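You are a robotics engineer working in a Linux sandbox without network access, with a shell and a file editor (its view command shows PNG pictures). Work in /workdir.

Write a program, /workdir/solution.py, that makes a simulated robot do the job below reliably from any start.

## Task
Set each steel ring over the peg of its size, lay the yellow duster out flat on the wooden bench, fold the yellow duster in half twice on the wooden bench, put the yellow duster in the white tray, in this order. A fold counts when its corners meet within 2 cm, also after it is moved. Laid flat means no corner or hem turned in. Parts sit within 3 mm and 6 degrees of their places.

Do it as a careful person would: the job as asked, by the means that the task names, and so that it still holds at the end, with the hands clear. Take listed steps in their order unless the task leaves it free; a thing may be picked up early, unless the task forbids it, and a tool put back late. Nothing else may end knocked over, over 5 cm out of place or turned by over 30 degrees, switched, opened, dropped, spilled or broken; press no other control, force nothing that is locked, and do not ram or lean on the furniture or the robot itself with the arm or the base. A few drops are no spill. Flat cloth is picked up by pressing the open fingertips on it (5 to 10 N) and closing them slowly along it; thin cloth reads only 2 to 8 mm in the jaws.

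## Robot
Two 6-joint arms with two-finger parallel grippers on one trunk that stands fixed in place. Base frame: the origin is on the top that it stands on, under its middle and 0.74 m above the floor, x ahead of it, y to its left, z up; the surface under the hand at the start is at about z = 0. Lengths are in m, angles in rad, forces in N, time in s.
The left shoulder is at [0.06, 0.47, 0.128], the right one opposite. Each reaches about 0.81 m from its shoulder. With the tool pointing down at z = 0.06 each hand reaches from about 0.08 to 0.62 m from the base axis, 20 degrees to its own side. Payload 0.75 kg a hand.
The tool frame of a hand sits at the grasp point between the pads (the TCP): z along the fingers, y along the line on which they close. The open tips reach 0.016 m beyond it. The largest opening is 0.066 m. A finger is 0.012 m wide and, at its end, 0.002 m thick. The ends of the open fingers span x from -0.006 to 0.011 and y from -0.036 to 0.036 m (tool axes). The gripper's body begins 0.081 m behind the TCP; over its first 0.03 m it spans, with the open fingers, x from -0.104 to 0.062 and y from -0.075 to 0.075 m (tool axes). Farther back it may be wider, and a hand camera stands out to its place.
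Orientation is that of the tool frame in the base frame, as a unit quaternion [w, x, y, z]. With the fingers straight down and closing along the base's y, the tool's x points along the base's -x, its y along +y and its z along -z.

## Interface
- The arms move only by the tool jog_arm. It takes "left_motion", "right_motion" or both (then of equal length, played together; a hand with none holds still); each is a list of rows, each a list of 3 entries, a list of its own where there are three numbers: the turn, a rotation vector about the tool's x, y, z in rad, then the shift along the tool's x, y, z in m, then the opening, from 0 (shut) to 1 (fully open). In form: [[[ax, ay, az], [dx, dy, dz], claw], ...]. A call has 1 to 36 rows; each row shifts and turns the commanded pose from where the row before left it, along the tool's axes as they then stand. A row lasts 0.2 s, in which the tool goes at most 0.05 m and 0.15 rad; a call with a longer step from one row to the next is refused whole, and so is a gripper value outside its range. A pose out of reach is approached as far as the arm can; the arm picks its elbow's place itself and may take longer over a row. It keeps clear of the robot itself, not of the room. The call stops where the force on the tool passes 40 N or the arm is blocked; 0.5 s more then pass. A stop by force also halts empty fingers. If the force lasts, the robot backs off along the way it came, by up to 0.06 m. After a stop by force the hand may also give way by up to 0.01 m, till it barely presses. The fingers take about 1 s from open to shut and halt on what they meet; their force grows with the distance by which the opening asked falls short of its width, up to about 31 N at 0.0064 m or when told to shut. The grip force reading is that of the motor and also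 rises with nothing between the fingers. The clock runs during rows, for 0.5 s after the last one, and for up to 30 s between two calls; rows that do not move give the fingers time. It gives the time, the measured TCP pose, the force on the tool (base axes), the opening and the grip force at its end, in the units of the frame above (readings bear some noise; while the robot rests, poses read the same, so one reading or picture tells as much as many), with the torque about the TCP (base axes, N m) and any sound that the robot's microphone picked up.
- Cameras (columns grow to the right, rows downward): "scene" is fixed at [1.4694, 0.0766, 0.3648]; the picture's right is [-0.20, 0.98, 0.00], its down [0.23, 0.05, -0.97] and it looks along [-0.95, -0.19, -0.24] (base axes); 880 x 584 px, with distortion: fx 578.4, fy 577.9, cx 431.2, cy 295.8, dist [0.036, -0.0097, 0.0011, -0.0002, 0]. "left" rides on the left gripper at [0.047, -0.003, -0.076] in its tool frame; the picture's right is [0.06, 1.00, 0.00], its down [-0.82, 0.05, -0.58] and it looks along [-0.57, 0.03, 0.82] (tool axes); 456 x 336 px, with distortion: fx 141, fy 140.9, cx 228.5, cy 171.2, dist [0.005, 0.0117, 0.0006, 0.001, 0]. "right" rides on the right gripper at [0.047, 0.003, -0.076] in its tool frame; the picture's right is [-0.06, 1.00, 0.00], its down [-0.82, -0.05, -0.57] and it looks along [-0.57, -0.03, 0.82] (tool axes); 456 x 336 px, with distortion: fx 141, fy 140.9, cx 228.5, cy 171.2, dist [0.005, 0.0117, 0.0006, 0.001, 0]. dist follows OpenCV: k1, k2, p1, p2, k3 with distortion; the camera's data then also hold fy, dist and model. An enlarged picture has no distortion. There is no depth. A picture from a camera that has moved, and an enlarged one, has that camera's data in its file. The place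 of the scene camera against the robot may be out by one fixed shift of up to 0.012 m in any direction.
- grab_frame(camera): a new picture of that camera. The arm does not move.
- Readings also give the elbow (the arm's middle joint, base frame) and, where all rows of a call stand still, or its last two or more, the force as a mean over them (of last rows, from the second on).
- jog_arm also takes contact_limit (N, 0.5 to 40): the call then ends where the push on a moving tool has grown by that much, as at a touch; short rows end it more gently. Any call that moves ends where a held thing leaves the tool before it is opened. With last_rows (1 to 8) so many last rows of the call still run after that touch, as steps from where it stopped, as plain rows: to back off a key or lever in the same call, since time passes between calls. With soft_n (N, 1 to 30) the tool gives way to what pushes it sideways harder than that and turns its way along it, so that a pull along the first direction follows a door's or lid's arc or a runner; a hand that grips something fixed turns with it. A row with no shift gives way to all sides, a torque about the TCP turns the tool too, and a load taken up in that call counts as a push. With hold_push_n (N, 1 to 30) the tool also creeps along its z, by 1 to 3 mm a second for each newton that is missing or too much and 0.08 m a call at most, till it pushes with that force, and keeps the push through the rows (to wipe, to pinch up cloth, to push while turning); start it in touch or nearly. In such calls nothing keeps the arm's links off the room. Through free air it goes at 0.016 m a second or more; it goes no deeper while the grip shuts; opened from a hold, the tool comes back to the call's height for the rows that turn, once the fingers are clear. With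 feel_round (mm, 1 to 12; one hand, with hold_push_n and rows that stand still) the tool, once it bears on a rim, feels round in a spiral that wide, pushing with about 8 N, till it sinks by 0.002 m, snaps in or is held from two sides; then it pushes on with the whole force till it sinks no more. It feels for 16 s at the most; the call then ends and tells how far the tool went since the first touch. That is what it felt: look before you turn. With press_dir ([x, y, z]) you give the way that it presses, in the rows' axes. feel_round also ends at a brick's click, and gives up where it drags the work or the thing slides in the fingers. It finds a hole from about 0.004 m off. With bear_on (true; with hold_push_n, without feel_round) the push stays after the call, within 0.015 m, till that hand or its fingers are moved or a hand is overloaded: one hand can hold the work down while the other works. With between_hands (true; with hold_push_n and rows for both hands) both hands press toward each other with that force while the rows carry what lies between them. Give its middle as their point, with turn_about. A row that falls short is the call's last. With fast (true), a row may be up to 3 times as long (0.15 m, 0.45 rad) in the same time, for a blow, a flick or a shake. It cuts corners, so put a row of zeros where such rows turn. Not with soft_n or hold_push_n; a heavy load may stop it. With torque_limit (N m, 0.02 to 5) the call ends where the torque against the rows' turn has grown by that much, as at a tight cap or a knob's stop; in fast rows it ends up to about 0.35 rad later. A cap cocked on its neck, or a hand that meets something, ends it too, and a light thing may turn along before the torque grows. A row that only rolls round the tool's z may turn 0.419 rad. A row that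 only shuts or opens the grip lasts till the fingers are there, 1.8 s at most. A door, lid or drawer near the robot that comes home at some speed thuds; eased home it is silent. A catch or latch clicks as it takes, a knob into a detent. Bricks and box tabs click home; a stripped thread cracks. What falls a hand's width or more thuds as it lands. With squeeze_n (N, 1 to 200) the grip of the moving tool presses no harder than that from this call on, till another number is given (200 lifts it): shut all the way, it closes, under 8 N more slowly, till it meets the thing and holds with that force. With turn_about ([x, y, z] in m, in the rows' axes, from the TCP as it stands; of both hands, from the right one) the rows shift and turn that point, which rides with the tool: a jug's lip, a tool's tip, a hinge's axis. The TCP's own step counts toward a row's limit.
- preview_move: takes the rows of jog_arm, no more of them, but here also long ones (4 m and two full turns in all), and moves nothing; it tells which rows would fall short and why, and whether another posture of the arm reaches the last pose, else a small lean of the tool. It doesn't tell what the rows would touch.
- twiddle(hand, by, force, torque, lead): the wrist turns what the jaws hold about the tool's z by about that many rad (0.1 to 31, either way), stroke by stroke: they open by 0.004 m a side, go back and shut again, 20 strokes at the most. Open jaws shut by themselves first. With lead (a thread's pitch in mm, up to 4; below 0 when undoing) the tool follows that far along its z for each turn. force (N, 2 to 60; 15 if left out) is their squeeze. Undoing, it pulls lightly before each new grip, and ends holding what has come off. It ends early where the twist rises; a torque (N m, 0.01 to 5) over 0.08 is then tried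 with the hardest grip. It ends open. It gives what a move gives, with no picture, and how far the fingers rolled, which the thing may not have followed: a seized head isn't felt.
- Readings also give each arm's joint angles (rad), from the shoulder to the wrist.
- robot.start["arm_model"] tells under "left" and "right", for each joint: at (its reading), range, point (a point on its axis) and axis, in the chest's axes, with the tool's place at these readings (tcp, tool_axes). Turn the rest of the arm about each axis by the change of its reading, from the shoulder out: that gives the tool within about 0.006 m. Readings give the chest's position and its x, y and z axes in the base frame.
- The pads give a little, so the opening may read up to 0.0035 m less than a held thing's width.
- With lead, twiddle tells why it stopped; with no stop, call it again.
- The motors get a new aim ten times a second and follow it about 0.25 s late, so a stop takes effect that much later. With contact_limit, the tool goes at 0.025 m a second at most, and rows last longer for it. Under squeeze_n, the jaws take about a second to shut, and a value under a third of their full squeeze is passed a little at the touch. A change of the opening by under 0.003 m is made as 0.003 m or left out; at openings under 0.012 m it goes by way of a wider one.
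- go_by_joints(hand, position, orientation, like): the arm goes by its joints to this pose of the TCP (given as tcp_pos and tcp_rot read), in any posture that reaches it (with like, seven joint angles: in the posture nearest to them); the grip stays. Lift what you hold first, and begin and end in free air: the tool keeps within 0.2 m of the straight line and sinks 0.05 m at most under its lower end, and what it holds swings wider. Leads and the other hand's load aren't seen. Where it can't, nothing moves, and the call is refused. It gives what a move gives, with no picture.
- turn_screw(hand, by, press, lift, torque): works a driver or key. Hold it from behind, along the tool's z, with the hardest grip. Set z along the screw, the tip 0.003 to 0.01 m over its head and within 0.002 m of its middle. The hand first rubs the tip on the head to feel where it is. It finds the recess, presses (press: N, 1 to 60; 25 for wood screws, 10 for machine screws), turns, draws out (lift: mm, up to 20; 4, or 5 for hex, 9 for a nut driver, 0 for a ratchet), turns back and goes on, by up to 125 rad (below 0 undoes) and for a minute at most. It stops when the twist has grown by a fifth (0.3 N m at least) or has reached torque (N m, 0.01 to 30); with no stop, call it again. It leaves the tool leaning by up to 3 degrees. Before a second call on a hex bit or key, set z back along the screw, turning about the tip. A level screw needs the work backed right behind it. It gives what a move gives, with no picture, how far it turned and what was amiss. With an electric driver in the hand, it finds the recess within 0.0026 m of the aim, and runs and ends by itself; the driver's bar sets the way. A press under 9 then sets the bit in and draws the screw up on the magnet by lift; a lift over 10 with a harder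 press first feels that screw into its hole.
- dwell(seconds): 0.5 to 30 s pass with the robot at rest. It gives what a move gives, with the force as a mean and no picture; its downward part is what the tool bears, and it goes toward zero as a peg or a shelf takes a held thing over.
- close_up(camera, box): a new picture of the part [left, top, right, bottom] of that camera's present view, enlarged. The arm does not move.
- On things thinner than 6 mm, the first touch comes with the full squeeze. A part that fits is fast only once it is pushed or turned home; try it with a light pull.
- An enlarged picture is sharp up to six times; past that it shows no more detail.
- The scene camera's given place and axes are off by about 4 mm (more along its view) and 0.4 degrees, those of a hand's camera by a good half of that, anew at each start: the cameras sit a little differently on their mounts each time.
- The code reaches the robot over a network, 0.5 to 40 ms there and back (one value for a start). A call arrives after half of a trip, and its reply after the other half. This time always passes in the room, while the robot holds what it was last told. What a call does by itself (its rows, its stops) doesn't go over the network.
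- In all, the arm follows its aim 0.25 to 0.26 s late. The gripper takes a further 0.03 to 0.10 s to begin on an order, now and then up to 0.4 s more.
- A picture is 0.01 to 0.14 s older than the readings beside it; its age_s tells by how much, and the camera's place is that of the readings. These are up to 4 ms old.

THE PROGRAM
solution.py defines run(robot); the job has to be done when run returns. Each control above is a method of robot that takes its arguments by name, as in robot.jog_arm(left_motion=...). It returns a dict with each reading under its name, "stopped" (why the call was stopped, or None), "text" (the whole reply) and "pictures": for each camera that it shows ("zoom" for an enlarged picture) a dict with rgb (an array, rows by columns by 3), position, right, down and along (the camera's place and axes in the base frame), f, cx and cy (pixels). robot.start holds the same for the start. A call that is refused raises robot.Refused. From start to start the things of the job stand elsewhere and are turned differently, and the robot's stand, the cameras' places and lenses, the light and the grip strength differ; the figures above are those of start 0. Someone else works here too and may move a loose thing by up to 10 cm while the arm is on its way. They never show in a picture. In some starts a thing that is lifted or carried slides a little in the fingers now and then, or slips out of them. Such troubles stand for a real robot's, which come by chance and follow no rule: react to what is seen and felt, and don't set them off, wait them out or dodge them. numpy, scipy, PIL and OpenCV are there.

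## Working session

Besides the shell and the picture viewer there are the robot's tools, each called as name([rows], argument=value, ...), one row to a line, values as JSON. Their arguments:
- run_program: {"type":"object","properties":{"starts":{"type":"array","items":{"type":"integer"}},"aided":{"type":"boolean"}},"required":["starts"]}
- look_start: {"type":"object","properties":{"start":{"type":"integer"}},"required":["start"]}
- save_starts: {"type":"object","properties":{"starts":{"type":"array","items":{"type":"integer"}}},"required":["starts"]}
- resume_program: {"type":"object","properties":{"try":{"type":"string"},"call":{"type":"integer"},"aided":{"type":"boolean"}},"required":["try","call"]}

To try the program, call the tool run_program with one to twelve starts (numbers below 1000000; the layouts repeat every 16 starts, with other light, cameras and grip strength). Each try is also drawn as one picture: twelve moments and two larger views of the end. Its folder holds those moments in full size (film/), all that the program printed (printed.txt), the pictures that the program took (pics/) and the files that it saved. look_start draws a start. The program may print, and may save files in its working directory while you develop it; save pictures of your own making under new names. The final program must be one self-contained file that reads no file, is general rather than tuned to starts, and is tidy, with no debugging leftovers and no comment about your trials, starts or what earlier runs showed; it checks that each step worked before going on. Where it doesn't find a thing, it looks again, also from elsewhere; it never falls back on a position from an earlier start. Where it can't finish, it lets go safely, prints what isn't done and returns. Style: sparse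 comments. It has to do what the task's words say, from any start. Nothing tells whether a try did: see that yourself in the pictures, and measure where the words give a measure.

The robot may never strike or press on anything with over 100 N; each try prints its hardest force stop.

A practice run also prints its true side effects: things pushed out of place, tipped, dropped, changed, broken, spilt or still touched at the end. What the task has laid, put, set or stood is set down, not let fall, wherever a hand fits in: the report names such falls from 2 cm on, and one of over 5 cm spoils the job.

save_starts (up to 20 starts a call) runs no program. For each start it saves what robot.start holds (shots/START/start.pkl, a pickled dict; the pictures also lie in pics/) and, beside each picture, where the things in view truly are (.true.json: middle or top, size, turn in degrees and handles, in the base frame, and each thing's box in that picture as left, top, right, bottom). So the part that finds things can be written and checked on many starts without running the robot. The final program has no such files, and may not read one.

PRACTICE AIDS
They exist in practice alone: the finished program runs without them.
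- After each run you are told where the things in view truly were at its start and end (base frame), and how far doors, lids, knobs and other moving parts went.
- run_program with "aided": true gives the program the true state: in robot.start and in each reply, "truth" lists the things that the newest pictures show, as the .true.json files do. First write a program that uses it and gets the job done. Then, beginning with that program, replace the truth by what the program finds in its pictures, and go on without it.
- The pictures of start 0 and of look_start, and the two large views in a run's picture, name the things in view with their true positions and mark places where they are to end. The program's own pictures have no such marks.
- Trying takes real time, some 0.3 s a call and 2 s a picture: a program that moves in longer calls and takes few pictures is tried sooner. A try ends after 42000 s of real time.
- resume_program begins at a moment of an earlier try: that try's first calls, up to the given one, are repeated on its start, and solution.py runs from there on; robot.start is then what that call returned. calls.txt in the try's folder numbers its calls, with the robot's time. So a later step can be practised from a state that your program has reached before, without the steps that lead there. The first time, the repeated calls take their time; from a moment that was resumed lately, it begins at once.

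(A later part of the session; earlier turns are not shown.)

View /tmp/a.png

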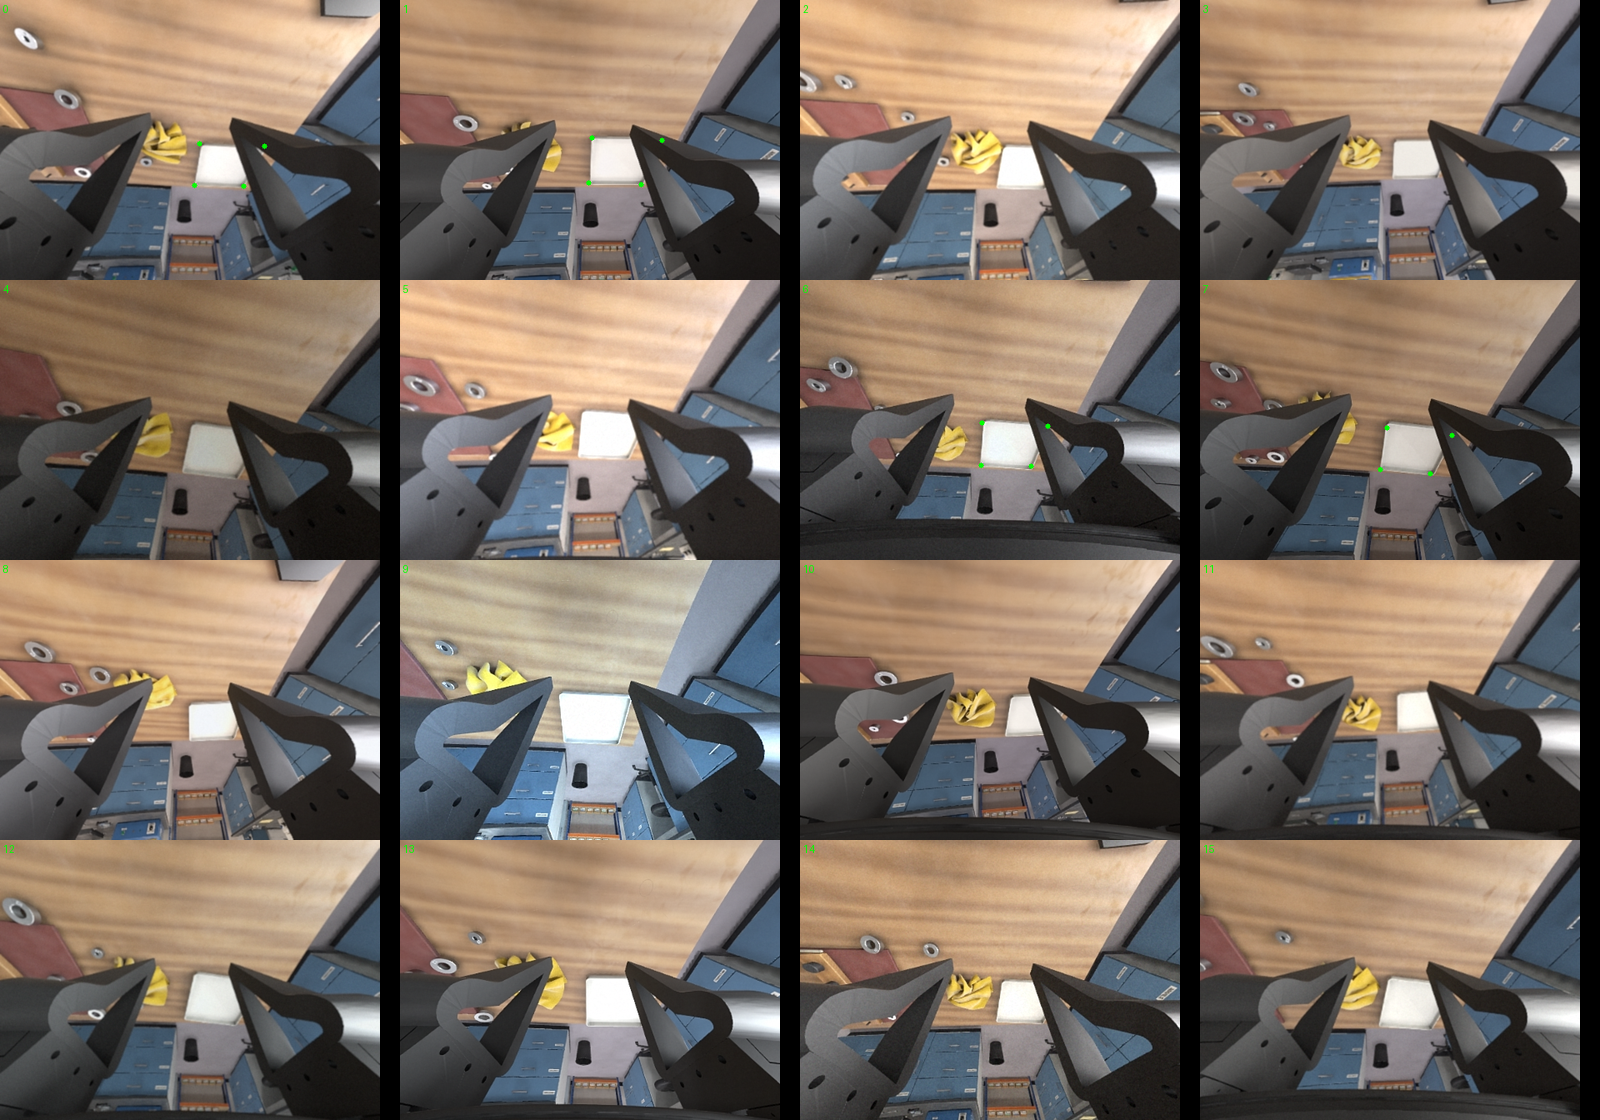

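run_program(starts=[32,33,34,35,36,37,38,39,41,42,45,46], aided=true)

```text
start 32: the program ran to its end; ended at 919 s after 696 calls; force stops 0; side effects: gauge duster is still touched; picture: runs/016_start32/film.png
truly, at the start (base frame, m): eight millimetre setting ring middle [0.262, -0.141, 0.007], turned -117.0 degrees; twelve millimetre setting ring middle [0.474, -0.058, 0.007], turned 151.0 degrees; sixteen millimetre setting ring middle [0.505, -0.175, 0.017], turned 74.0 degrees; twenty millimetre setting ring middle [0.585, 0.052, 0.007], turned -152.0 degrees; twenty-four millimetre setting ring middle [0.37, -0.119, 0.017], turned 113.0 degrees; thirty millimetre setting ring middle [0.652, -0.19, 0.017], turned 75.0 degrees; yellow duster middle [0.49, 0.115, 0.019], its own corners [[0.46, 0.045, 0.001], [0.412, 0.153, 0.001], [0.454, 0.189, 0.001], [0.581, 0.144, 0.001]], 23% lying open; wooden bench top [0.335, -0.05, 0.0], turned 90.0 degrees; white tray top [0.584, 0.359, 0.003], turned 91.0 degrees; blue t-shirt middle [0.338, -0.522, 0.044], its own corners (two of the hem, then the upper outer ends) [[0.33, -0.428, 0.003], [0.356, -0.532, 0.002], [0.209, -0.441, 0.012], [0.397, -0.453, 0.001]], the middle of its top edge [0.306, -0.632, 0.005], 12% lying open; duster tray middle [0.584, 0.359, 0.011], turned 91.0 degrees
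truly, at the end (base frame, m): eight millimetre setting ring middle [0.663, -0.299, 0.033], turned -164.0 degrees; twelve millimetre setting ring middle [0.623, -0.3, 0.033], turned 108.0 degrees; sixteen millimetre setting ring middle [0.577, -0.299, 0.033], turned 62.0 degrees; twenty millimetre setting ring middle [0.527, -0.299, 0.033], turned 133.0 degrees; twenty-four millimetre setting ring middle [0.471, -0.299, 0.033], turned 85.0 degrees; thirty millimetre setting ring middle [0.41, -0.299, 0.033], turned 61.0 degrees; yellow duster middle [0.256, 0.226, 0.016], its own corners [[0.341, 0.056, 0.001], [0.208, 0.17, 0.001], [0.247, 0.405, 0.043], [0.217, 0.211, 0.014]], 42% lying open; wooden bench top [0.335, -0.05, 0.0], turned 90.0 degrees; white tray top [0.584, 0.359, 0.003], turned 91.0 degrees; hardened washer middle [0.48, 0.39, -0.18], turned 90.0 degrees; hardened washer middle [0.48, 0.455, -0.18], turned 90.0 degrees; hardened washer middle [0.48, 0.325, -0.18], turned 90.0 degrees; duster tray middle [0.584, 0.359, 0.011], turned 91.0 degrees; beige kit board middle [0.395, 0.17, -0.189], turned 90.0 degrees; bolt jig middle [0.465, 0.17, -0.177], turned 90.0 degrees; square column middle [0.425, 0.327, -0.31], turned 90.0 degrees
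Trying again: the 30 mm ring was not gripped well
Trying again: the 30 mm ring was not gripped well
Trying again: the 30 mm ring was not gripped well
Trying again: the 30 mm ring was not gripped well
Trying again: the 30 mm ring was not gripped well
Trying again: the 30 mm ring was not gripped well
Trying again: the 30 mm ring was not gripped well
Trying again: the 30 mm ring was not gripped well
Trying again: no second corner shows
Trying again: no second corner shows
Trying again: the duster is not to be seen
Trying again: no second corner shows
Trying again: the right hand does not reach [0.29 0.26 0.  ]
Trying again: no second corner shows
Trying again: no corner trails

start 33: the program ran to its end; ended at 863 s after 609 calls; force stops 0; side effects: gauge duster is still touched; picture: runs/016_start33/film.png
truly, at the start (base frame, m): eight millimetre setting ring middle [0.706, -0.071, 0.007], turned -20.0 degrees; twelve millimetre setting ring middle [0.714, -0.162, 0.007], turned 120.0 degrees; sixteen millimetre setting ring middle [0.546, -0.191, 0.017], turned -34.0 degrees; twenty millimetre setting ring middle [0.369, -0.235, 0.017], turned 174.0 degrees; twenty-four millimetre setting ring middle [0.433, -0.091, 0.013], turned -27.0 degrees; thirty millimetre setting ring middle [0.617, -0.052, 0.007], turned -29.0 degrees; yellow duster middle [0.513, 0.066, 0.019], its own corners [[0.511, -0.01, 0.002], [0.43, 0.081, 0.004], [0.46, 0.119, 0.001], [0.616, 0.117, 0.001]], 27% lying open; wooden bench top [0.335, -0.05, 0.0], turned 90.0 degrees; white tray top [0.585, 0.37, 0.003], turned 90.0 degrees; blue t-shirt middle [0.338, -0.522, 0.044], its own corners (two of the hem, then the upper outer ends) [[0.33, -0.428, 0.003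], [0.356, -0.532, 0.002], [0.209, -0.441, 0.012], [0.397, -0.453, 0.001]], the middle of its top edge [0.306, -0.632, 0.005], 12% lying open; duster tray middle [0.585, 0.37, 0.011], turned 90.0 degrees; ring stand middle [0.53, -0.3, 0.027], turned 90.0 degrees
truly, at the end (base frame, m): eight millimetre setting ring middle [0.663, -0.299, 0.033], turned -29.0 degrees; twelve millimetre setting ring middle [0.623, -0.299, 0.033], turned 132.0 degrees; sixteen millimetre setting ring middle [0.578, -0.299, 0.033], turned -44.0 degrees; twenty millimetre setting ring middle [0.526, -0.299, 0.033], turned 137.0 degrees; twenty-four millimetre setting ring middle [0.472, -0.299, 0.033], turned -92.0 degrees; thirty millimetre setting ring middle [0.41, -0.3, 0.033], turned -40.0 degrees; yellow duster middle [0.25, 0.227, 0.013], its own corners [[0.258, 0.418, 0.045], [0.261, 0.2, 0.001], [0.227, 0.059, 0.012], [0.271, 0.231, 0.001]], 37% lying open; wooden bench top [0.335, -0.05, 0.0], turned 90.0 degrees; white tray top [0.585, 0.37, 0.003], turned 90.0 degrees; beige kit board middle [0.395, 0.17, -0.189], turned 90.0 degrees; duster tray middle [0.585, 0.37, 0.011], turned 90.0 degrees; fixture base middle [0.325, 0.13, -0.355], turned 90.0 degrees; red kit board middle [0.53, -0.22, 0.008], turned 90.0 degrees; dowel pin middle [0.38, -0.065, -0.348], turned 90.0 degrees; square column middle [0.425, 0.327, -0.31], turned 90.0 degrees; gauge bridge middle [0.43, 0.13, -0.351], turned 90.0 degrees
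Trying again: no second corner shows
Trying again: no second corner shows
Trying again: no second corner shows

start 34: the program ran to its end; ended at 857 s after 620 calls; force stops 1, the hardest at 46 N; side effects: gauge duster is still touched; picture: runs/016_start34/film.png
truly, at the start (base frame, m): eight millimetre setting ring middle [0.318, -0.146, 0.007], turned 92.0 degrees; twelve millimetre setting ring middle [0.398, -0.037, 0.007], turned 13.0 degrees; sixteen millimetre setting ring middle [0.528, -0.225, 0.017], turned 167.0 degrees; twenty millimetre setting ring middle [0.564, 0.032, 0.007], turned -179.0 degrees; twenty-four millimetre setting ring middle [0.322, -0.228, 0.007], turned 113.0 degrees; thirty millimetre setting ring middle [0.643, -0.116, 0.017], turned 28.0 degrees; yellow duster middle [0.515, 0.15, 0.019], its own corners [[0.504, 0.07, 0.001], [0.43, 0.158, 0.001], [0.437, 0.196, 0.002], [0.581, 0.164, 0.001]], 26% lying open; wooden bench top [0.335, -0.05, 0.0], turned 90.0 degrees; white tray top [0.601, 0.35, 0.003], turned 88.0 degrees; red kit board middle [0.53, -0.22, 0.008], turned 90.0 degrees; ring stand middle [0.53, -0.3, 0.027], turned 90.0 degrees; duster tray middle [0.601, 0.35, 0.011], turned 88.0 degrees
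truly, at the end (base frame, m): eight millimetre setting ring middle [0.663, -0.299, 0.033], turned 61.0 degrees; twelve millimetre setting ring middle [0.623, -0.299, 0.033], turned -28.0 degrees; sixteen millimetre setting ring middle [0.577, -0.299, 0.033], turned 154.0 degrees; twenty millimetre setting ring middle [0.527, -0.299, 0.033], turned 156.0 degrees; twenty-four millimetre setting ring middle [0.472, -0.299, 0.033], turned 93.0 degrees; thirty millimetre setting ring middle [0.41, -0.299, 0.033], turned 25.0 degrees; yellow duster middle [0.261, 0.264, 0.02], its own corners [[0.256, 0.228, 0.001], [0.257, 0.389, 0.064], [0.302, 0.261, 0.02], [0.216, 0.092, 0.011]], 38% lying open; wooden bench top [0.335, -0.05, 0.0], turned 90.0 degrees; white tray top [0.601, 0.35, 0.003], turned 88.0 degrees; blue t-shirt middle [0.338, -0.522, 0.044], its own corners (two of the hem, then the upper outer ends) [[0.33, -0.428, 0.003], [0.356, -0.532, 0.002], [0.209, -0.441, 0.012], [0.397, -0.453, 0.001]], the middle of its top edge [0.306, -0.632, 0.005], 12% lying open; ring stand middle [0.529, -0.299, 0.027], turned 90.0 degrees; red kit board middle [0.53, -0.22, 0.008], turned 90.0 degrees; duster tray middle [0.601, 0.35, 0.011], turned 88.0 degrees
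Trying again: no second corner shows
Trying again: a corner of the duster is not where it was
Trying again: no corner trails
Trying again: no corner trails
Trying again: no second corner shows
Trying again: no corner trails
Trying again: the right hand does not reach [0.22 0.14 0.  ]
Trying again: no second corner shows

start 35: the program ran to its end; ended at 820 s after 599 calls; force stops 0; side effects: gauge duster is still touched; picture: runs/016_start35/film.png
truly, at the start (base frame, m): eight millimetre setting ring middle [0.412, -0.162, 0.017], turned -169.0 degrees; twelve millimetre setting ring middle [0.309, -0.157, 0.007], turned -54.0 degrees; sixteen millimetre setting ring middle [0.501, -0.196, 0.017], turned 138.0 degrees; twenty millimetre setting ring middle [0.386, -0.215, 0.017], turned 16.0 degrees; twenty-four millimetre setting ring middle [0.61, -0.133, 0.017], turned -127.0 degrees; thirty millimetre setting ring middle [0.486, -0.066, 0.007], turned -170.0 degrees; yellow duster middle [0.55, 0.092, 0.018], its own corners [[0.541, 0.021, 0.001], [0.464, 0.101, 0.013], [0.48, 0.149, 0.008], [0.614, 0.119, 0.001]], 26% lying open; wooden bench top [0.335, -0.05, 0.0], turned 90.0 degrees; white tray top [0.603, 0.338, 0.003], turned 88.0 degrees; red kit board middle [0.53, -0.22, 0.008], turned 90.0 degrees; duster tray middle [0.603, 0.338, 0.011], turned 88.0 degrees; ring stand middle [0.53, -0.3, 0.027], turned 90.0 degrees; bolt jig middle [0.465, 0.17, -0.177], turned 90.0 degrees; beige kit board middle [0.395, 0.17, -0.189], turned 90.0 degrees
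truly, at the end (base frame, m): eight millimetre setting ring middle [0.664, -0.3, 0.033], turned 164.0 degrees; twelve millimetre setting ring middle [0.624, -0.3, 0.033], turned -81.0 degrees; sixteen millimetre setting ring middle [0.578, -0.299, 0.033], turned 123.0 degrees; twenty millimetre setting ring middle [0.527, -0.299, 0.033], turned -2.0 degrees; twenty-four millimetre setting ring middle [0.472, -0.3, 0.033], turned -97.0 degrees; thirty millimetre setting ring middle [0.411, -0.299, 0.033], turned 174.0 degrees; yellow duster middle [0.289, 0.079, 0.002], its own corners [[0.171, 0.222, 0.001], [0.15, -0.048, 0.008], [0.434, -0.066, 0.002], [0.421, 0.216, 0.008]], 92% lying open; wooden bench top [0.335, -0.05, 0.0], turned 90.0 degrees; white tray top [0.603, 0.338, 0.003], turned 88.0 degrees; blue t-shirt middle [0.338, -0.522, 0.044], its own corners (two of the hem, then the upper outer ends) [[0.33, -0.428, 0.003], [0.356, -0.532, 0.002], [0.209, -0.441, 0.012], [0.397, -0.453, 0.001]], the middle of its top edge [0.306, -0.632, 0.005], 12% lying open; beige kit board middle [0.395, 0.17, -0.189], turned 90.0 degrees; ring stand middle [0.53, -0.299, 0.027], turned 90.0 degrees; red kit board middle [0.53, -0.22, 0.008], turned 90.0 degrees; bolt jig middle [0.465, 0.17, -0.177], turned 90.0 degrees; fixture base middle [0.325, 0.13, -0.355], turned 90.0 degrees; square column middle [0.425, 0.327, -0.31], turned 90.0 degrees
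Trying again: the 24 mm ring was not gripped well
Trying again: the 24 mm ring was not gripped well
Trying again: the 24 mm ring was not gripped well
Trying again: no second corner shows
Trying again: no corner trails
Trying again: no second corner shows
Trying again: no second corner shows

start 36: the program ran to its end; ended at 900 s after 654 calls; force stops 1, the hardest at 40 N; side effects: gauge duster is still touched; picture: runs/016_start36/film.png
truly, at the start (base frame, m): eight millimetre setting ring middle [0.284, -0.189, 0.007], turned 145.0 degrees; twelve millimetre setting ring middle [0.633, -0.164, 0.017], turned 148.0 degrees; sixteen millimetre setting ring middle [0.533, -0.197, 0.017], turned -2.0 degrees; twenty millimetre setting ring middle [0.242, -0.123, 0.007], turned -78.0 degrees; twenty-four millimetre setting ring middle [0.486, -0.087, 0.013], turned 134.0 degrees; thirty millimetre setting ring middle [0.67, -0.088, 0.013], turned -87.0 degrees; yellow duster middle [0.544, 0.089, 0.016], its own corners [[0.541, 0.022, 0.002], [0.463, 0.101, 0.012], [0.469, 0.167, 0.001], [0.638, 0.136, 0.001]], 29% lying open; wooden bench top [0.335, -0.05, 0.0], turned 90.0 degrees; white tray top [0.597, 0.349, 0.003], turned 88.0 degrees; blue t-shirt middle [0.338, -0.522, 0.044], its own corners (two of the hem, then the upper outer ends) [[0.33, -0.428, 0.003], [0.356, -0.532, 0.002], [0.209, -0.441, 0.012], [0.397, -0.453, 0.001]], the middle of its top edge [0.306, -0.632, 0.005], 12% lying open; duster tray middle [0.597, 0.349, 0.011], turned 88.0 degrees; ring stand middle [0.53, -0.3, 0.027], turned 90.0 degrees
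truly, at the end (base frame, m): eight millimetre setting ring middle [0.665, -0.299, 0.033], turned 106.0 degrees; twelve millimetre setting ring middle [0.625, -0.299, 0.033], turned 151.0 degrees; sixteen millimetre setting ring middle [0.579, -0.299, 0.033], turned -23.0 degrees; twenty millimetre setting ring middle [0.529, -0.299, 0.033], turned -114.0 degrees; twenty-four millimetre setting ring middle [0.473, -0.299, 0.033], turned 61.0 degrees; thirty millimetre setting ring middle [0.412, -0.299, 0.033], turned -94.0 degrees; yellow duster middle [0.257, 0.328, 0.036], its own corners [[0.274, 0.243, 0.107], [0.252, 0.209, 0.028], [0.297, 0.229, 0.01], [0.272, 0.287, 0.067]], 18% lying open; wooden bench top [0.335, -0.05, 0.0], turned 90.0 degrees; white tray top [0.597, 0.349, 0.003], turned 88.0 degrees; blue t-shirt middle [0.338, -0.522, 0.044], its own corners (two of the hem, then the upper outer ends) [[0.33, -0.428, 0.003], [0.356, -0.532, 0.002], [0.209, -0.441, 0.012], [0.397, -0.453, 0.001]], the middle of its top edge [0.306, -0.632, 0.005], 12% lying open; ring stand middle [0.531, -0.3, 0.027], turned 90.0 degrees; red kit board middle [0.53, -0.22, 0.008], turned 90.0 degrees; duster tray middle [0.597, 0.349, 0.011], turned 88.0 degrees
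Trying again: no second corner shows
Trying again: no second corner shows
Trying again: the left hand does not reach [ 0.23 -0.1   0.  ]
Trying again: no corner trails
Trying again: the right hand does not reach [0.26 0.15 0.  ]
Trying again: a corner of the duster is not where it was
Trying again: a corner of the duster is not where it was
Trying again: a corner of the duster is not where it was
Trying again: the right hand does not reach [0.36 0.23 0.  ]
Trying again: the right hand does not reach [0.27 0.22 0.  ]

start 37: the program ran to its end; ended at 1038 s after 741 calls; force stops 0; side effects: none; picture: runs/016_start37/film.png
truly, at the start (base frame, m): eight millimetre setting ring middle [0.354, -0.206, 0.012], turned -87.0 degrees; twelve millimetre setting ring middle [0.697, -0.095, 0.013], turned -168.0 degrees; sixteen millimetre setting ring middle [0.492, -0.226, 0.017], turned -1.0 degrees; twenty millimetre setting ring middle [0.432, -0.047, 0.007], turned 108.0 degrees; twenty-four millimetre setting ring middle [0.424, -0.149, 0.017], turned -120.0 degrees; thirty millimetre setting ring middle [0.626, -0.216, 0.017], turned -20.0 degrees; yellow duster middle [0.566, 0.126, 0.018], its own corners [[0.563, 0.046, 0.001], [0.479, 0.121, 0.001], [0.493, 0.181, 0.001], [0.649, 0.192, 0.001]], 28% lying open; wooden bench top [0.335, -0.05, 0.0], turned 90.0 degrees; white tray top [0.591, 0.347, 0.003], turned 87.0 degrees; blue t-shirt middle [0.338, -0.522, 0.044], its own corners (two of the hem, then the upper outer ends) [[0.33, -0.428, 0.003], [0.356, -0.532, 0.002], [0.209, -0.441, 0.012], [0.397, -0.453, 0.001]], the middle of its top edge [0.306, -0.632, 0.005], 12% lying open; duster tray middle [0.591, 0.347,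 0.011], turned 87.0 degrees; ring stand middle [0.53, -0.3, 0.027], turned 90.0 degrees
truly, at the end (base frame, m): eight millimetre setting ring middle [0.664, -0.299, 0.033], turned -73.0 degrees; twelve millimetre setting ring middle [0.7, -0.084, 0.007], turned -162.0 degrees; sixteen millimetre setting ring middle [0.578, -0.3, 0.033], turned -14.0 degrees; twenty millimetre setting ring middle [0.527, -0.299, 0.033], turned 78.0 degrees; twenty-four millimetre setting ring middle [0.472, -0.299, 0.033], turned -139.0 degrees; thirty millimetre setting ring middle [0.411, -0.299, 0.033], turned -20.0 degrees; yellow duster middle [0.221, 0.091, 0.004], its own corners [[0.163, -0.106, 0.013], [0.346, 0.096, 0.001], [0.179, 0.297, 0.007], [0.303, 0.09, 0.001]], 56% lying open; wooden bench top [0.335, -0.05, 0.0], turned 90.0 degrees; white tray top [0.591, 0.347, 0.003], turned 87.0 degrees; blue t-shirt middle [0.338, -0.522, 0.044], its own corners (two of the hem, then the upper outer ends) [[0.33, -0.428, 0.003], [0.356, -0.532, 0.002], [0.209, -0.441, 0.012], [0.397, -0.453, 0.001]], the middle of its top edge [0.306, -0.632, 0.005], 12% lying open; ring stand middle [0.53, -0.299, 0.027], turned 90.0 degrees; red kit board middle [0.53, -0.22, 0.008], turned 90.0 degrees
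Trying again: the 8 mm ring was not gripped well
Trying again: the 30 mm ring was not gripped well
Trying again: the 30 mm ring was not gripped well
Trying again: the 12 mm ring is not where it was
Trying again: the 30 mm ring was not gripped well
Trying again: the 8 mm ring was not gripped well
Trying again: the 8 mm ring was not gripped well
Trying again: the 8 mm ring was not gripped well
Trying again: the 8 mm ring was not gripped well
Trying again: the 8 mm ring was not gripped well
Trying again: the 8 mm ring was not gripped well
Trying again: the 8 mm ring was not gripped well
Trying again: the 8 mm ring was not gripped well
Trying again: the 8 mm ring was not gripped well
Trying again: the 8 mm ring was not gripped well
Trying again: the 8 mm ring was not gripped well
Trying again: the 8 mm ring was not gripped well
Trying again: the 8 mm ring was not gripped well
Trying again: no second corner shows
Trying again: no second corner shows
Trying again: no corner trails
Trying again: the right hand does not reach [0.28 0.14 0.  ]
Trying again: no second corner shows

start 38: the program ran to its end; ended at 952 s after 732 calls; force stops 0; side effects: none; picture: runs/016_start38/film.png
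truly, at the start (base frame, m): eight millimetre setting ring middle [0.467, -0.077, 0.007], turned -161.0 degrees; twelve millimetre setting ring middle [0.404, -0.193, 0.017], turned 119.0 degrees; sixteen millimetre setting ring middle [0.515, -0.215, 0.017], turned -84.0 degrees; twenty millimetre setting ring middle [0.323, -0.266, 0.007], turned -115.0 degrees; twenty-four millimetre setting ring middle [0.355, -0.115, 0.014], turned -1.0 degrees; thirty millimetre setting ring middle [0.676, -0.068, 0.007], turned 132.0 degrees; yellow duster middle [0.585, 0.099, 0.018], its own corners [[0.582, 0.039, 0.001], [0.505, 0.114, 0.023], [0.518, 0.163, 0.001], [0.648, 0.107, 0.003]], 23% lying open; wooden bench top [0.335, -0.05, 0.0], turned 90.0 degrees; white tray top [0.593, 0.353, 0.003], turned 89.0 degrees; red kit board middle [0.53, -0.22, 0.008], turned 90.0 degrees; duster tray middle [0.593, 0.353, 0.011], turned 89.0 degrees; ring stand middle [0.53, -0.3, 0.027], turned 90.0 degrees
truly, at the end (base frame, m): eight millimetre setting ring middle [0.663, -0.3, 0.033], turned 154.0 degrees; twelve millimetre setting ring middle [0.623, -0.3, 0.033], turned 104.0 degrees; sixteen millimetre setting ring middle [0.578, -0.3, 0.033], turned -78.0 degrees; twenty millimetre setting ring middle [0.527, -0.3, 0.033], turned -128.0 degrees; twenty-four millimetre setting ring middle [0.471, -0.3, 0.033], turned 22.0 degrees; thirty millimetre setting ring middle [0.411, -0.3, 0.033], turned 115.0 degrees; yellow duster middle [0.258, 0.056, 0.003], its own corners [[0.129, -0.051, 0.016], [0.331, -0.048, 0.002], [0.425, 0.182, 0.001], [0.186, 0.201, 0.016]], 82% lying open; wooden bench top [0.335, -0.05, 0.0], turned 90.0 degrees; white tray top [0.593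, 0.353, 0.003], turned 89.0 degrees; duster tray middle [0.593, 0.353, 0.011], turned 89.0 degrees; red kit board middle [0.53, -0.22, 0.008], turned 90.0 degrees
gain: a corner of the duster is not where it was
Trying again: a corner of the duster is not where it was
Trying again: a corner of the duster is not where it was
Trying again: a corner of the duster is not where it was
Trying again: a corner of the duster is not where it was
Trying again: a corner of the duster is not where it was
Trying again: a corner of the duster is not where it was
Trying again: a corner of the duster is not where it was
Trying again: a corner of the duster is not where it was
Trying again: a corner of the duster is not where it was
Trying again: a corner of the duster is not where it was
Trying again: a corner of the duster is not where it was
Trying again: a corner of the duster is not where it was
Trying again: a corner of the duster is not where it was
Trying again: a corner of the duster is not where it was
Trying again: a corner of the duster is not where it was
Trying again: a corner of the duster is not where it was
Trying again: a corner of the duster is not where it was
Trying again: a corner of the duster is not where it was
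Trying again: a corner of the duster is not where it was
Trying again: a corner of the duster is not where it was
Trying again: a corner of the duster is not where it was
Trying again: a corner of the duster is not where it was
Trying again: a corner of the duster is not where it was
Trying again: a corner of the duster is not where it was
Trying again: a corner of the duster is not where it was
Trying again: a corner of the duster is not where it was
Trying again: a corner of the duster is not where it was
Trying again: a corner of the duster is not where it was
Trying again: a corner of the duster is not where it was
Trying again: a corner of the duster is not where it was
Trying again: a corner of the duster is not where it was
Trying again: a corner of the duster is not where it was
Trying again: a corner of the duster is not where it was
Trying again: a corner of the duster is not where it was
Trying again: a corner of the duster is not where it was
Trying again: a corner of the duster is not where it was
Trying again: a corner of the duster is not where it was
Trying again: a corner of the duster is not where it was
Trying again: a corner of the duster is not where it was
Trying again: a corner of the duster is not where it was
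Trying again: a corner of the duster is not where it was
Trying again: a corner of the duster is not where it was
Trying again: a corner of the duster is not where it was

start 39: the program ran to its end; ended at 851 s after 632 calls; force stops 0; side effects: gauge duster is still touched; picture: runs/016_start39/film.png
truly, at the start (base frame, m): eight millimetre setting ring middle [0.464, -0.198, 0.017], turned -150.0 degrees; twelve millimetre setting ring middle [0.688, -0.231, 0.017], turned -68.0 degrees; sixteen millimetre setting ring middle [0.542, -0.191, 0.017], turned -29.0 degrees; twenty millimetre setting ring middle [0.38, -0.135, 0.017], turned -128.0 degrees; twenty-four millimetre setting ring middle [0.466, -0.077, 0.007], turned 33.0 degrees; thirty millimetre setting ring middle [0.664, -0.139, 0.017], turned -76.0 degrees; yellow duster middle [0.492, 0.07, 0.018], its own corners [[0.483, -0.016, 0.001], [0.403, 0.088, 0.002], [0.43, 0.113, 0.012], [0.552, 0.102, 0.003]], 24% lying open; wooden bench top [0.335, -0.05, 0.0], turned 90.0 degrees; white tray top [0.593, 0.354, 0.003], turned 88.0 degrees; blue t-shirt middle [0.338, -0.522, 0.044], its own corners (two of the hem, then the upper outer ends) [[0.33, -0.428, 0.003], [0.356, -0.532, 0.002], [0.209, -0.441, 0.012], [0.397, -0.453, 0.001]], the middle of its top edge [0.306, -0.632, 0.005], 12% lying open; duster tray middle [0.593, 0.354, 0.011], turned 88.0 degrees; ring stand middle [0.53, -0.3, 0.027], turned 90.0 degrees
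truly, at the end (base frame, m): eight millimetre setting ring middle [0.664, -0.299, 0.033], turned -164.0 degrees; twelve millimetre setting ring middle [0.623, -0.3, 0.033], turned -73.0 degrees; sixteen millimetre setting ring middle [0.578, -0.299, 0.033], turned -39.0 degrees; twenty millimetre setting ring middle [0.527, -0.299, 0.033], turned -159.0 degrees; twenty-four millimetre setting ring middle [0.472, -0.3, 0.033], turned -8.0 degrees; thirty millimetre setting ring middle [0.41, -0.299, 0.033], turned -79.0 degrees; yellow duster middle [0.225, 0.098, 0.005], its own corners [[0.169, 0.29, 0.013], [0.352, 0.107, 0.007], [0.187, -0.09, 0.045], [0.305, 0.096, 0.001]], 51% lying open; wooden bench top [0.335, -0.05, 0.0], turned 90.0 degrees; white tray top [0.593, 0.354, 0.003], turned 88.0 degrees; red kit board middle [0.53, -0.22, 0.008], turned 90.0 degrees; ring stand middle [0.529, -0.3, 0.027], turned 90.0 degrees
Trying again: no second corner shows
Trying again: no second corner shows
Trying again: no second corner shows

start 41: the program ran to its end; ended at 987 s after 801 calls; force stops 0; side effects: gauge duster is still touched; picture: runs/016_start41/film.png
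truly, at the start (base frame, m): eight millimetre setting ring middle [0.493, 0.039, 0.007], turned -57.0 degrees; twelve millimetre setting ring middle [0.39, 0.089, 0.007], turned -12.0 degrees; sixteen millimetre setting ring middle [0.496, -0.118, 0.017], turned 165.0 degrees; twenty millimetre setting ring middle [0.261, -0.034, 0.007], turned 90.0 degrees; twenty-four millimetre setting ring middle [0.346, -0.029, 0.013], turned -42.0 degrees; thirty millimetre setting ring middle [0.648, 0.038, 0.007], turned 31.0 degrees; yellow duster middle [0.5, 0.184, 0.018], its own corners [[0.486, 0.109, 0.001], [0.41, 0.197, 0.001], [0.433, 0.237, 0.003], [0.566, 0.216, 0.003]], 27% lying open; wooden bench top [0.335, 0.05, 0.0], turned 90.0 degrees; white tray top [0.597, 0.468, 0.003], turned 91.0 degrees; blue t-shirt middle [0.338, -0.422, 0.044], its own corners (two of the hem, then the upper outer ends) [[0.33, -0.328, 0.003], [0.356, -0.432, 0.002], [0.209, -0.341, 0.012], [0.397, -0.353, 0.001]], the middle of its top edge [0.306, -0.532, 0.005], 12% lying open; duster tray middle [0.597, 0.468, 0.011], turned 91.0 degrees; ring stand middle [0.53, -0.2, 0.027], turned 90.0 degrees
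truly, at the end (base frame, m): eight millimetre setting ring middle [0.664, -0.199, 0.033], turned -81.0 degrees; twelve millimetre setting ring middle [0.624, -0.199, 0.033], turned -56.0 degrees; sixteen millimetre setting ring middle [0.578, -0.199, 0.033], turned 162.0 degrees; twenty millimetre setting ring middle [0.528, -0.199, 0.033], turned 56.0 degrees; twenty-four millimetre setting ring middle [0.472, -0.199, 0.033], turned -16.0 degrees; thirty millimetre setting ring middle [0.411, -0.2, 0.033], turned -52.0 degrees; yellow duster middle [0.253, 0.33, 0.068], its own corners [[0.276, 0.314, 0.001], [0.223, 0.309, 0.101], [0.181, 0.278, 0.104], [0.26, 0.299, 0.019]], 13% lying open; wooden bench top [0.335, 0.05, 0.0], turned 90.0 degrees; white tray top [0.597, 0.468, 0.003], turned 91.0 degrees; blue t-shirt middle [0.338, -0.422, 0.044], its own corners (two of the hem, then the upper outer ends) [[0.33, -0.328, 0.003], [0.356, -0.432, 0.002], [0.209, -0.341, 0.012], [0.397, -0.353, 0.001]], the middle of its top edge [0.306, -0.532, 0.005], 12% lying open; ring stand middle [0.53, -0.199, 0.027], turned 90.0 degrees; beige kit board middle [0.395, 0.27, -0.189], turned 90.0 degrees; bolt jig middle [0.465, 0.27, -0.177], turned 90.0 degrees; red kit board middle [0.53, -0.12, 0.008], turned 90.0 degrees; duster tray middle [0.597, 0.468, 0.011], turned 91.0 degrees
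Trying again: the 30 mm ring was not gripped well
Trying again: the 30 mm ring is not where it was
Trying again: the 30 mm ring slipped out
Trying again: a corner of the duster is not where it was
Trying again: the duster cannot be pinched there
Trying again: the duster cannot be pinched there
Trying again: the duster slipped or an arm was held up
Trying again: the right hand does not reach [0.22 0.2  0.  ]
Trying again: the duster slipped or an arm was held up
Trying again: the right hand does not reach [0.24 0.15 0.  ]
Trying again: no corner trails
Trying again: the right hand does not reach [0.24 0.12 0.  ]
Trying again: the right hand does not reach [0.25 0.17 0.  ]
Trying again: no corner trails
Trying again: the duster slipped or an arm was held up
Trying again: the duster slipped or an arm was held up
Trying again: the right hand does not reach [0.22 0.2  0.  ]
Trying again: a corner of the duster is not where it was

start 42: the program ran to its end; ended at 1247 s after 923 calls; force stops 0; side effects: duster tray was pushed out of place; picture: runs/016_start42/film.png
truly, at the start (base frame, m): eight millimetre setting ring middle [0.617, -0.219, 0.017], turned 170.0 degrees; twelve millimetre setting ring middle [0.701, -0.162, 0.015], turned -145.0 degrees; sixteen millimetre setting ring middle [0.492, -0.186, 0.017], turned 7.0 degrees; twenty millimetre setting ring middle [0.33, -0.255, 0.007], turned -155.0 degrees; twenty-four millimetre setting ring middle [0.42, -0.089, 0.013], turned -69.0 degrees; thirty millimetre setting ring middle [0.563, -0.113, 0.017], turned 1.0 degrees; yellow duster middle [0.546, 0.135, 0.018], its own corners [[0.55, 0.053, 0.001], [0.462, 0.133, 0.005], [0.462, 0.184, 0.001], [0.656, 0.185, 0.001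]], 28% lying open; wooden bench top [0.335, -0.05, 0.0], turned 90.0 degrees; white tray top [0.595, 0.389, 0.003], turned 91.0 degrees; blue t-shirt middle [0.338, -0.522, 0.044], its own corners (two of the hem, then the upper outer ends) [[0.33, -0.428, 0.003], [0.356, -0.532, 0.002], [0.209, -0.441, 0.012], [0.397, -0.453, 0.001]], the middle of its top edge [0.306, -0.632, 0.005], 12% lying open; duster tray middle [0.595, 0.389, 0.011], turned 91.0 degrees; ring stand middle [0.53, -0.3, 0.027], turned 90.0 degrees
truly, at the end (base frame, m): eight millimetre setting ring middle [0.663, -0.299, 0.033], turned 153.0 degrees; twelve millimetre setting ring middle [0.701, -0.162, 0.015], turned -145.0 degrees; sixteen millimetre setting ring middle [0.577, -0.299, 0.033], turned -49.0 degrees; twenty millimetre setting ring middle [0.527, -0.299, 0.033], turned -165.0 degrees; twenty-four millimetre setting ring middle [0.471, -0.299, 0.033], turned -129.0 degrees; thirty millimetre setting ring middle [0.41, -0.299, 0.033], turned -7.0 degrees; yellow duster middle [0.27, 0.074, 0.002], its own corners [[0.425, 0.191, 0.025], [0.398, -0.058, 0.003], [0.114, -0.052, 0.003], [0.151, 0.225, 0.009]], 96% lying open; wooden bench top [0.335, -0.05, 0.0], turned 90.0 degrees; white tray top [0.636, 0.345, 0.003], turned 103.0 degrees; blue t-shirt middle [0.338, -0.522, 0.044], its own corners (two of the hem, then the upper outer ends) [[0.33, -0.428, 0.003], [0.356, -0.532, 0.002], [0.209, -0.441, 0.012], [0.397, -0.453, 0.001]], the middle of its top edge [0.306, -0.632, 0.005], 12% lying open; ring stand middle [0.53, -0.299, 0.027], turned 90.0 degrees; red kit board middle [0.53, -0.22, 0.008], turned 90.0 degrees
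Trying again: the 16 mm ring was not gripped well
Trying again: the stand or the rings are not to be seen
Trying again: the stand or the rings are not to be seen
Trying again: the stand or the rings are not to be seen
Trying again: the stand or the rings are not to be seen
Trying again: the stand or the rings are not to be seen
Trying again: the stand or the rings are not to be seen
Trying again: the stand or the rings are not to be seen
Trying again: the stand or the rings are not to be seen
Trying again: the stand or the rings are not to be seen
Trying again: the stand or the rings are not to be seen
Trying again: the stand or the rings are not to be seen
Trying again: the stand or the rings are not to be seen
Trying again: the stand or the rings are not to be seen
Trying again: the stand or the rings are not to be seen
Trying again: the stand or the rings are not to be seen
Trying again: the stand or the rings are not to be seen
Trying again: the 8 mm ring is not where it was
Trying again: the stand or the rings are not to be seen
Trying again: the duster cannot be pinched there

start 45: the program ran to its end; ended at 890 s after 696 calls; force stops 0; side effects: gauge duster is still touched; picture: runs/016_start45/film.png
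truly, at the start (base frame, m): eight millimetre setting ring middle [0.417, 0.012, 0.007], turned 128.0 degrees; twelve millimetre setting ring middle [0.721, -0.246, 0.007], turned -90.0 degrees; sixteen millimetre setting ring middle [0.533, -0.176, 0.017], turned 77.0 degrees; twenty millimetre setting ring middle [0.494, -0.094, 0.014], turned -52.0 degrees; twenty-four millimetre setting ring middle [0.385, -0.172, 0.017], turned -85.0 degrees; thirty millimetre setting ring middle [0.698, -0.084, 0.012], turned 14.0 degrees; yellow duster middle [0.528, 0.116, 0.02], its own corners [[0.525, 0.03, 0.001], [0.444, 0.125, 0.007], [0.457, 0.183, 0.001], [0.647, 0.145, 0.001]], 28% lying open; wooden bench top [0.335, -0.05, 0.0], turned 90.0 degrees; white tray top [0.608, 0.392, 0.003], turned 93.0 degrees; blue t-shirt middle [0.338, -0.522, 0.044], its own corners (two of the hem, then the upper outer ends) [[0.33, -0.428, 0.003], [0.356, -0.532, 0.002], [0.209, -0.441, 0.012], [0.397, -0.453, 0.001]], the middle of its top edge [0.306, -0.632, 0.005], 12% lying open; duster tray middle [0.608, 0.392, 0.011], turned 93.0 degrees; ring stand middle [0.53, -0.3, 0.027], turned 90.0 degrees
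truly, at the end (base frame, m): eight millimetre setting ring middle [0.663, -0.3, 0.033], turned 104.0 degrees; twelve millimetre setting ring middle [0.622, -0.3, 0.033], turned -92.0 degrees; sixteen millimetre setting ring middle [0.577, -0.3, 0.033], turned 64.0 degrees; twenty millimetre setting ring middle [0.526, -0.3, 0.033], turned -115.0 degrees; twenty-four millimetre setting ring middle [0.47, -0.3, 0.033], turned -103.0 degrees; thirty millimetre setting ring middle [0.41, -0.3, 0.033], turned 20.0 degrees; yellow duster middle [0.251, 0.311, 0.015], its own corners [[0.233, 0.254, 0.001], [0.191, 0.182, 0.002], [0.293, 0.262, 0.001], [0.308, 0.372, 0.012]], 34% lying open; wooden bench top [0.335, -0.05, 0.0], turned 90.0 degrees; white tray top [0.608, 0.392, 0.003], turned 93.0 degrees; blue t-shirt middle [0.338, -0.522, 0.044], its own corners (two of the hem, then the upper outer ends) [[0.33, -0.428, 0.003], [0.356, -0.532, 0.002], [0.209, -0.441, 0.012], [0.397, -0.453, 0.001]], the middle of its top edge [0.306, -0.632, 0.005], 12% lying open; ring stand middle [0.529, -0.3, 0.027], turned 90.0 degrees; red kit board middle [0.53, -0.22, 0.008], turned 90.0 degrees; duster tray middle [0.608, 0.392, 0.011], turned 93.0 degrees
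Trying again: no second corner shows
Trying again: no second corner shows
Trying again: no second corner shows
Trying again: no second corner shows
Trying again: no second corner shows
Trying again: no second corner shows
Trying again: no second corner shows

start 46: the program ran to its end; ended at 399 s after 345 calls; force stops 0; side effects: gauge duster is still touched; picture: runs/016_start46/film.png
truly, at the start (base frame, m): eight millimetre setting ring middle [0.54, -0.145, 0.017], turned -155.0 degrees; twelve millimetre setting ring middle [0.642, -0.208, 0.017], turned -24.0 degrees; sixteen millimetre setting ring middle [0.498, -0.23, 0.017], turned 156.0 degrees; twenty millimetre setting ring middle [0.367, 0.023, 0.007], turned -55.0 degrees; twenty-four millimetre setting ring middle [0.35, -0.134, 0.013], turned 123.0 degrees; thirty millimetre setting ring middle [0.471, -0.135, 0.017], turned -32.0 degrees; yellow duster middle [0.528, 0.117, 0.017], its own corners [[0.508, 0.049, 0.002], [0.454, 0.151, 0.001], [0.464, 0.201, 0.001], [0.628, 0.136, 0.001]], 26% lying open; wooden bench top [0.335, -0.05, 0.0], turned 90.0 degrees; white tray top [0.59, 0.344, 0.003], turned 86.0 degrees; blue t-shirt middle [0.338, -0.522, 0.044], its own corners (two of the hem, then the upper outer ends) [[0.33, -0.428, 0.003], [0.356, -0.532, 0.002], [0.209, -0.441, 0.012], [0.397, -0.453, 0.001]], the middle of its top edge [0.306, -0.632, 0.005], 12% lying open; duster tray middle [0.59, 0.344, 0.011], turned 86.0 degrees; ring stand middle [0.53, -0.3, 0.027], turned 90.0 degrees
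truly, at the end (base frame, m): eight millimetre setting ring middle [0.664, -0.298, 0.033], turned -165.0 degrees; twelve millimetre setting ring middle [0.624, -0.298, 0.033], turned -29.0 degrees; sixteen millimetre setting ring middle [0.578, -0.298, 0.033], turned 109.0 degrees; twenty millimetre setting ring middle [0.528, -0.298, 0.033], turned -93.0 degrees; twenty-four millimetre setting ring middle [0.472, -0.298, 0.033], turned 140.0 degrees; thirty millimetre setting ring middle [0.411, -0.299, 0.033], turned -42.0 degrees; yellow duster middle [0.229, 0.104, 0.015], its own corners [[0.376, -0.01, 0.001], [0.309, 0.253, 0.001], [0.186, 0.18, 0.043], [0.151, -0.056, 0.058]], 72% lying open; wooden bench top [0.335, -0.05, 0.0], turned 90.0 degrees; white tray top [0.59, 0.344, 0.003], turned 86.0 degrees; red kit board middle [0.53, -0.22, 0.008], turned 90.0 degrees; duster tray middle [0.59, 0.344, 0.011], turned 86.0 degrees
Trying again: the 16 mm ring was not gripped well
Trying again: the duster cannot be pinched there
Trying again: no second corner shows
Trying again: a corner of the duster is not where it was
Trying again: a corner of the duster is not where it was
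Trying again: a corner of the duster is not where it was
Trying again: a corner of the duster is not where it was
Trying again: a corner of the duster is not where it was
Trying again: a corner of the duster is not where it was
Trying again: a corner of the duster is not where it was
^
Refused: row 5 steps farther than a row can; nothing moved
```

```bash
cd /workdir
for s in 32 33 34 35 36 37 38 39 41 42 45 46; do echo "== $s"; grep -E "^(SEATED|DONE)" runs/016_start$s/log.txt | cut -c1-120; grep -E "^PINCH" runs/016_start$s/log.txt | awk '{printf "%s:%s ", $2, $NF}'; echo; grep -E "^DUSTER sheet" runs/016_start$s/log.txt | awk '{printf "%s ", $4}'; echo; done | cut -c1-900
```

```text
== 32
SEATED {8, 12, 16, 20, 24, 30} 313.4 OFF [-0.0004  0.     -0.0003]
first:OK trail:OK apex:OK first:FAIL first:OK trail:OK first:OK trail:OK middle:OK first:OK first:OK trail:OK apex:OK first:OK trail:OK middle:OK first:OK first:OK trail:OK first:OK middle:OK first:OK 
0.23 0.89 0.54 0.53 0.21 0.24 0.95 0.43 0.22 0.2 0.3 0.37 0.21 
== 33
SEATED {8, 12, 16, 20, 24, 30} 238.1 OFF [-0.0038  0.0022 -0.    ]
first:OK trail:OK apex:OK pair:OK pair:OK pair:OK pair:OK first:OK trail:OK first:FAIL first:OK trail:OK middle:OK first:OK trail:OK apex:OK first:OK trail:OK first:OK trail:OK apex:OK middle:FAIL first:OK 
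0.27 0.97 0.99 0.99 0.55 0.57 0.3 0.83 0.54 0.81 0.8 
== 34
SEATED {8, 12, 16, 20, 24, 30} 233.5 OFF [-0.0029  0.0047  0.    ]
first:OK trail:OK first:OK trail:OK apex:OK first:OK trail:OK apex:OK middle:OK first:FAIL first:OK first:OK first:OK middle:OK first:OK trail:OK first:OK first:OK middle:OK first:OK trail:OK first:OK 
0.26 0.53 0.57 0.39 0.27 0.3 0.29 0.25 0.18 0.44 0.43 0.31 0.23 0.45 
== 35
SEATED {8, 12, 16, 20, 24, 30} 180.0 OFF [ 0.003   0.001  -0.0002]
first:FAIL first:OK trail:FAIL trail:OK first:OK trail:OK apex:OK pair:OK pair:OK first:OK middle:OK first:OK trail:OK first:OK trail:OK first:OK trail:OK apex:OK pair:OK pair:OK middle:OK first:OK trail:OK apex:OK first:FAIL first:FAIL 
0.26 0.37 0.84 0.85 0.37 0.22 0.42 0.44 0.9 0.93 0.24 0.97 
== 36
SEATED {8, 12, 16, 20, 24, 30} 259.2 OFF [-0.0047 -0.0049 -0.0003]
first:OK trail:OK apex:OK pair:OK pair:OK pair:OK pair:OK pair:OK pair:OK first:OK trail:OK first:OK trail:OK middle:FAIL first:OK first:OK middle:OK middle:OK first:OK first:OK first:OK trail:OK apex:OK middle:OK 
0.29 0.91 0.95 0.97 0.99 0.3 0.48 0.52 0.52 0.37 0.26 0.21 0.21 0.21 0.21 0.25 0.19 0.22 0.73 
== 37
SEATED {16, 20, 24, 30} 446.8 OFF [ 0.004   0.0063 -0.0003]
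first:OK trail:OK apex:OK pair:OK pair:OK pair:OK pair:OK first:OK trail:OK first:OK trail:OK middle:OK first:OK first:OK first:OK trail:OK apex:OK middle:FAIL first:OK trail:FAIL trail:OK 
0.28 0.95 0.97 0.95 0.5 0.52 0.23 0.27 0.37 0.9 0.9 0.56 
== 38
SEATED {8, 12, 16, 20, 24, 30} 196.1 OFF [ 0.0127 -0.0135 -0.    ]
DONE False 518.4
DONE False 734.8
DONE False 952.0
first:FAIL first:FAIL first:FAIL first:OK trail:OK apex:OK 
0.23 0.26 0.82 0.82 0.82 0.82 0.82 0.82 0.82 0.82 0.82 0.82 0.82 0.82 0.82 0.82 0.82 0.82 0.82 0.82 0.82 0.82 0.82 0.82 0.82 0.82 0.82 0.82 0.82 0.82 0.82 0.82 0.82 0.82 0.82 0.82 0.82 0.82 0.82 0.82 0.82 0.82 0.82 0.82 0.82 0.82 0.82 0.82 0.82 0.82 0.82 0.82 0.82 0.82 0.82 0.82 0.82 0.82 0.82 0.82 0.82 0.82 0.82 0.82 0.82 0.82 0.82 0.82 0.82 0.82 0.82 0.82 0.82 0.82 0.82 0.82 0.82 0.82 0.82 0.82 0.82 0.82 0.82 0.82 0.82 0.82 0.82 0.82 0.82 0.82 
== 39
SEATED {8, 12, 16, 20, 24, 30} 185.2 OFF [-0.0043  0.0011 -0.    ]
DONE True 389.9
first:OK trail:OK apex:OK fold1:OK fold1:OK fold2:FAIL fold2:OK stow:OK first:OK trail:OK apex:OK first:OK trail:OK apex:OK first:OK trail:OK middle:OK first:OK trail:OK first:OK trail:FAIL trail:OK first:OK trail:OK 
0.24 0.98 0.5 0.26 0.23 0.23 0.64 0.9 0.47 0.24 0.36 0.47 
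== 41
SEATED {8, 12, 16, 20, 24, 30} 273.3 OFF [ 0.0034 -0.0008  0.0002]
first:OK trail:OK first:FAIL first:FAIL first:FAIL first:FAIL first:FAIL first:FAIL middle:OK first:OK first:OK first:OK middle:OK first:OK first:OK first:OK middle:OK first:OK first:OK first:FAIL first:FAIL first:OK middle:OK first:FAIL first:OK first:OK middle:OK 
0.27 0.34 0.34 0.34 0.23 0.21 0.25 0.24 0.22 0.39 0.4 0.45 0.19 0.27 0.25 0.24 0.16 0.17 0.25 0.25 
== 42
SEATED {8, 16, 20, 24, 30} 815.8 OFF [-0.0006  0.0014  0.0001]
first:OK trail:OK apex:OK pair:OK pair:OK fold1:OK fold1:OK fold2:OK stow:OK stow:OK stow:FAIL stow:FAIL stow:FAIL first:OK trail:OK apex:OK 
0.28 0.96 0.98 0.53 0.28 0.32 0.31 0.3 
== 45
SEATED {8, 12, 16, 20, 24, 30} 207.7 OFF [ 0.0009 -0.0019  0.    ]
first:OK trail:OK apex:OK pair:OK pair:OK pair:OK pair:OK first:OK trail:OK apex:OK first:OK trail:OK middle:FAIL first:OK trail:OK first:OK trail:OK first:OK trail:OK middle:OK first:OK trail:OK first:OK trail:OK first:OK trail:OK middle:OK 
0.28 0.96 0.99 0.98 0.96 0.51 0.5 0.34 0.53 0.46 0.28 0.58 0.6 0.49 
== 46
SEATED {8, 12, 16, 20, 24, 30} 204.7 OFF [ 0.0207 -0.0197  0.    ]
first:FAIL first:FAIL first:FAIL first:OK trail:OK pair:OK pair:OK 
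0.26 0.3 0.59 0.59 0.59 0.59 0.59 0.59 0.59 0.59 
```

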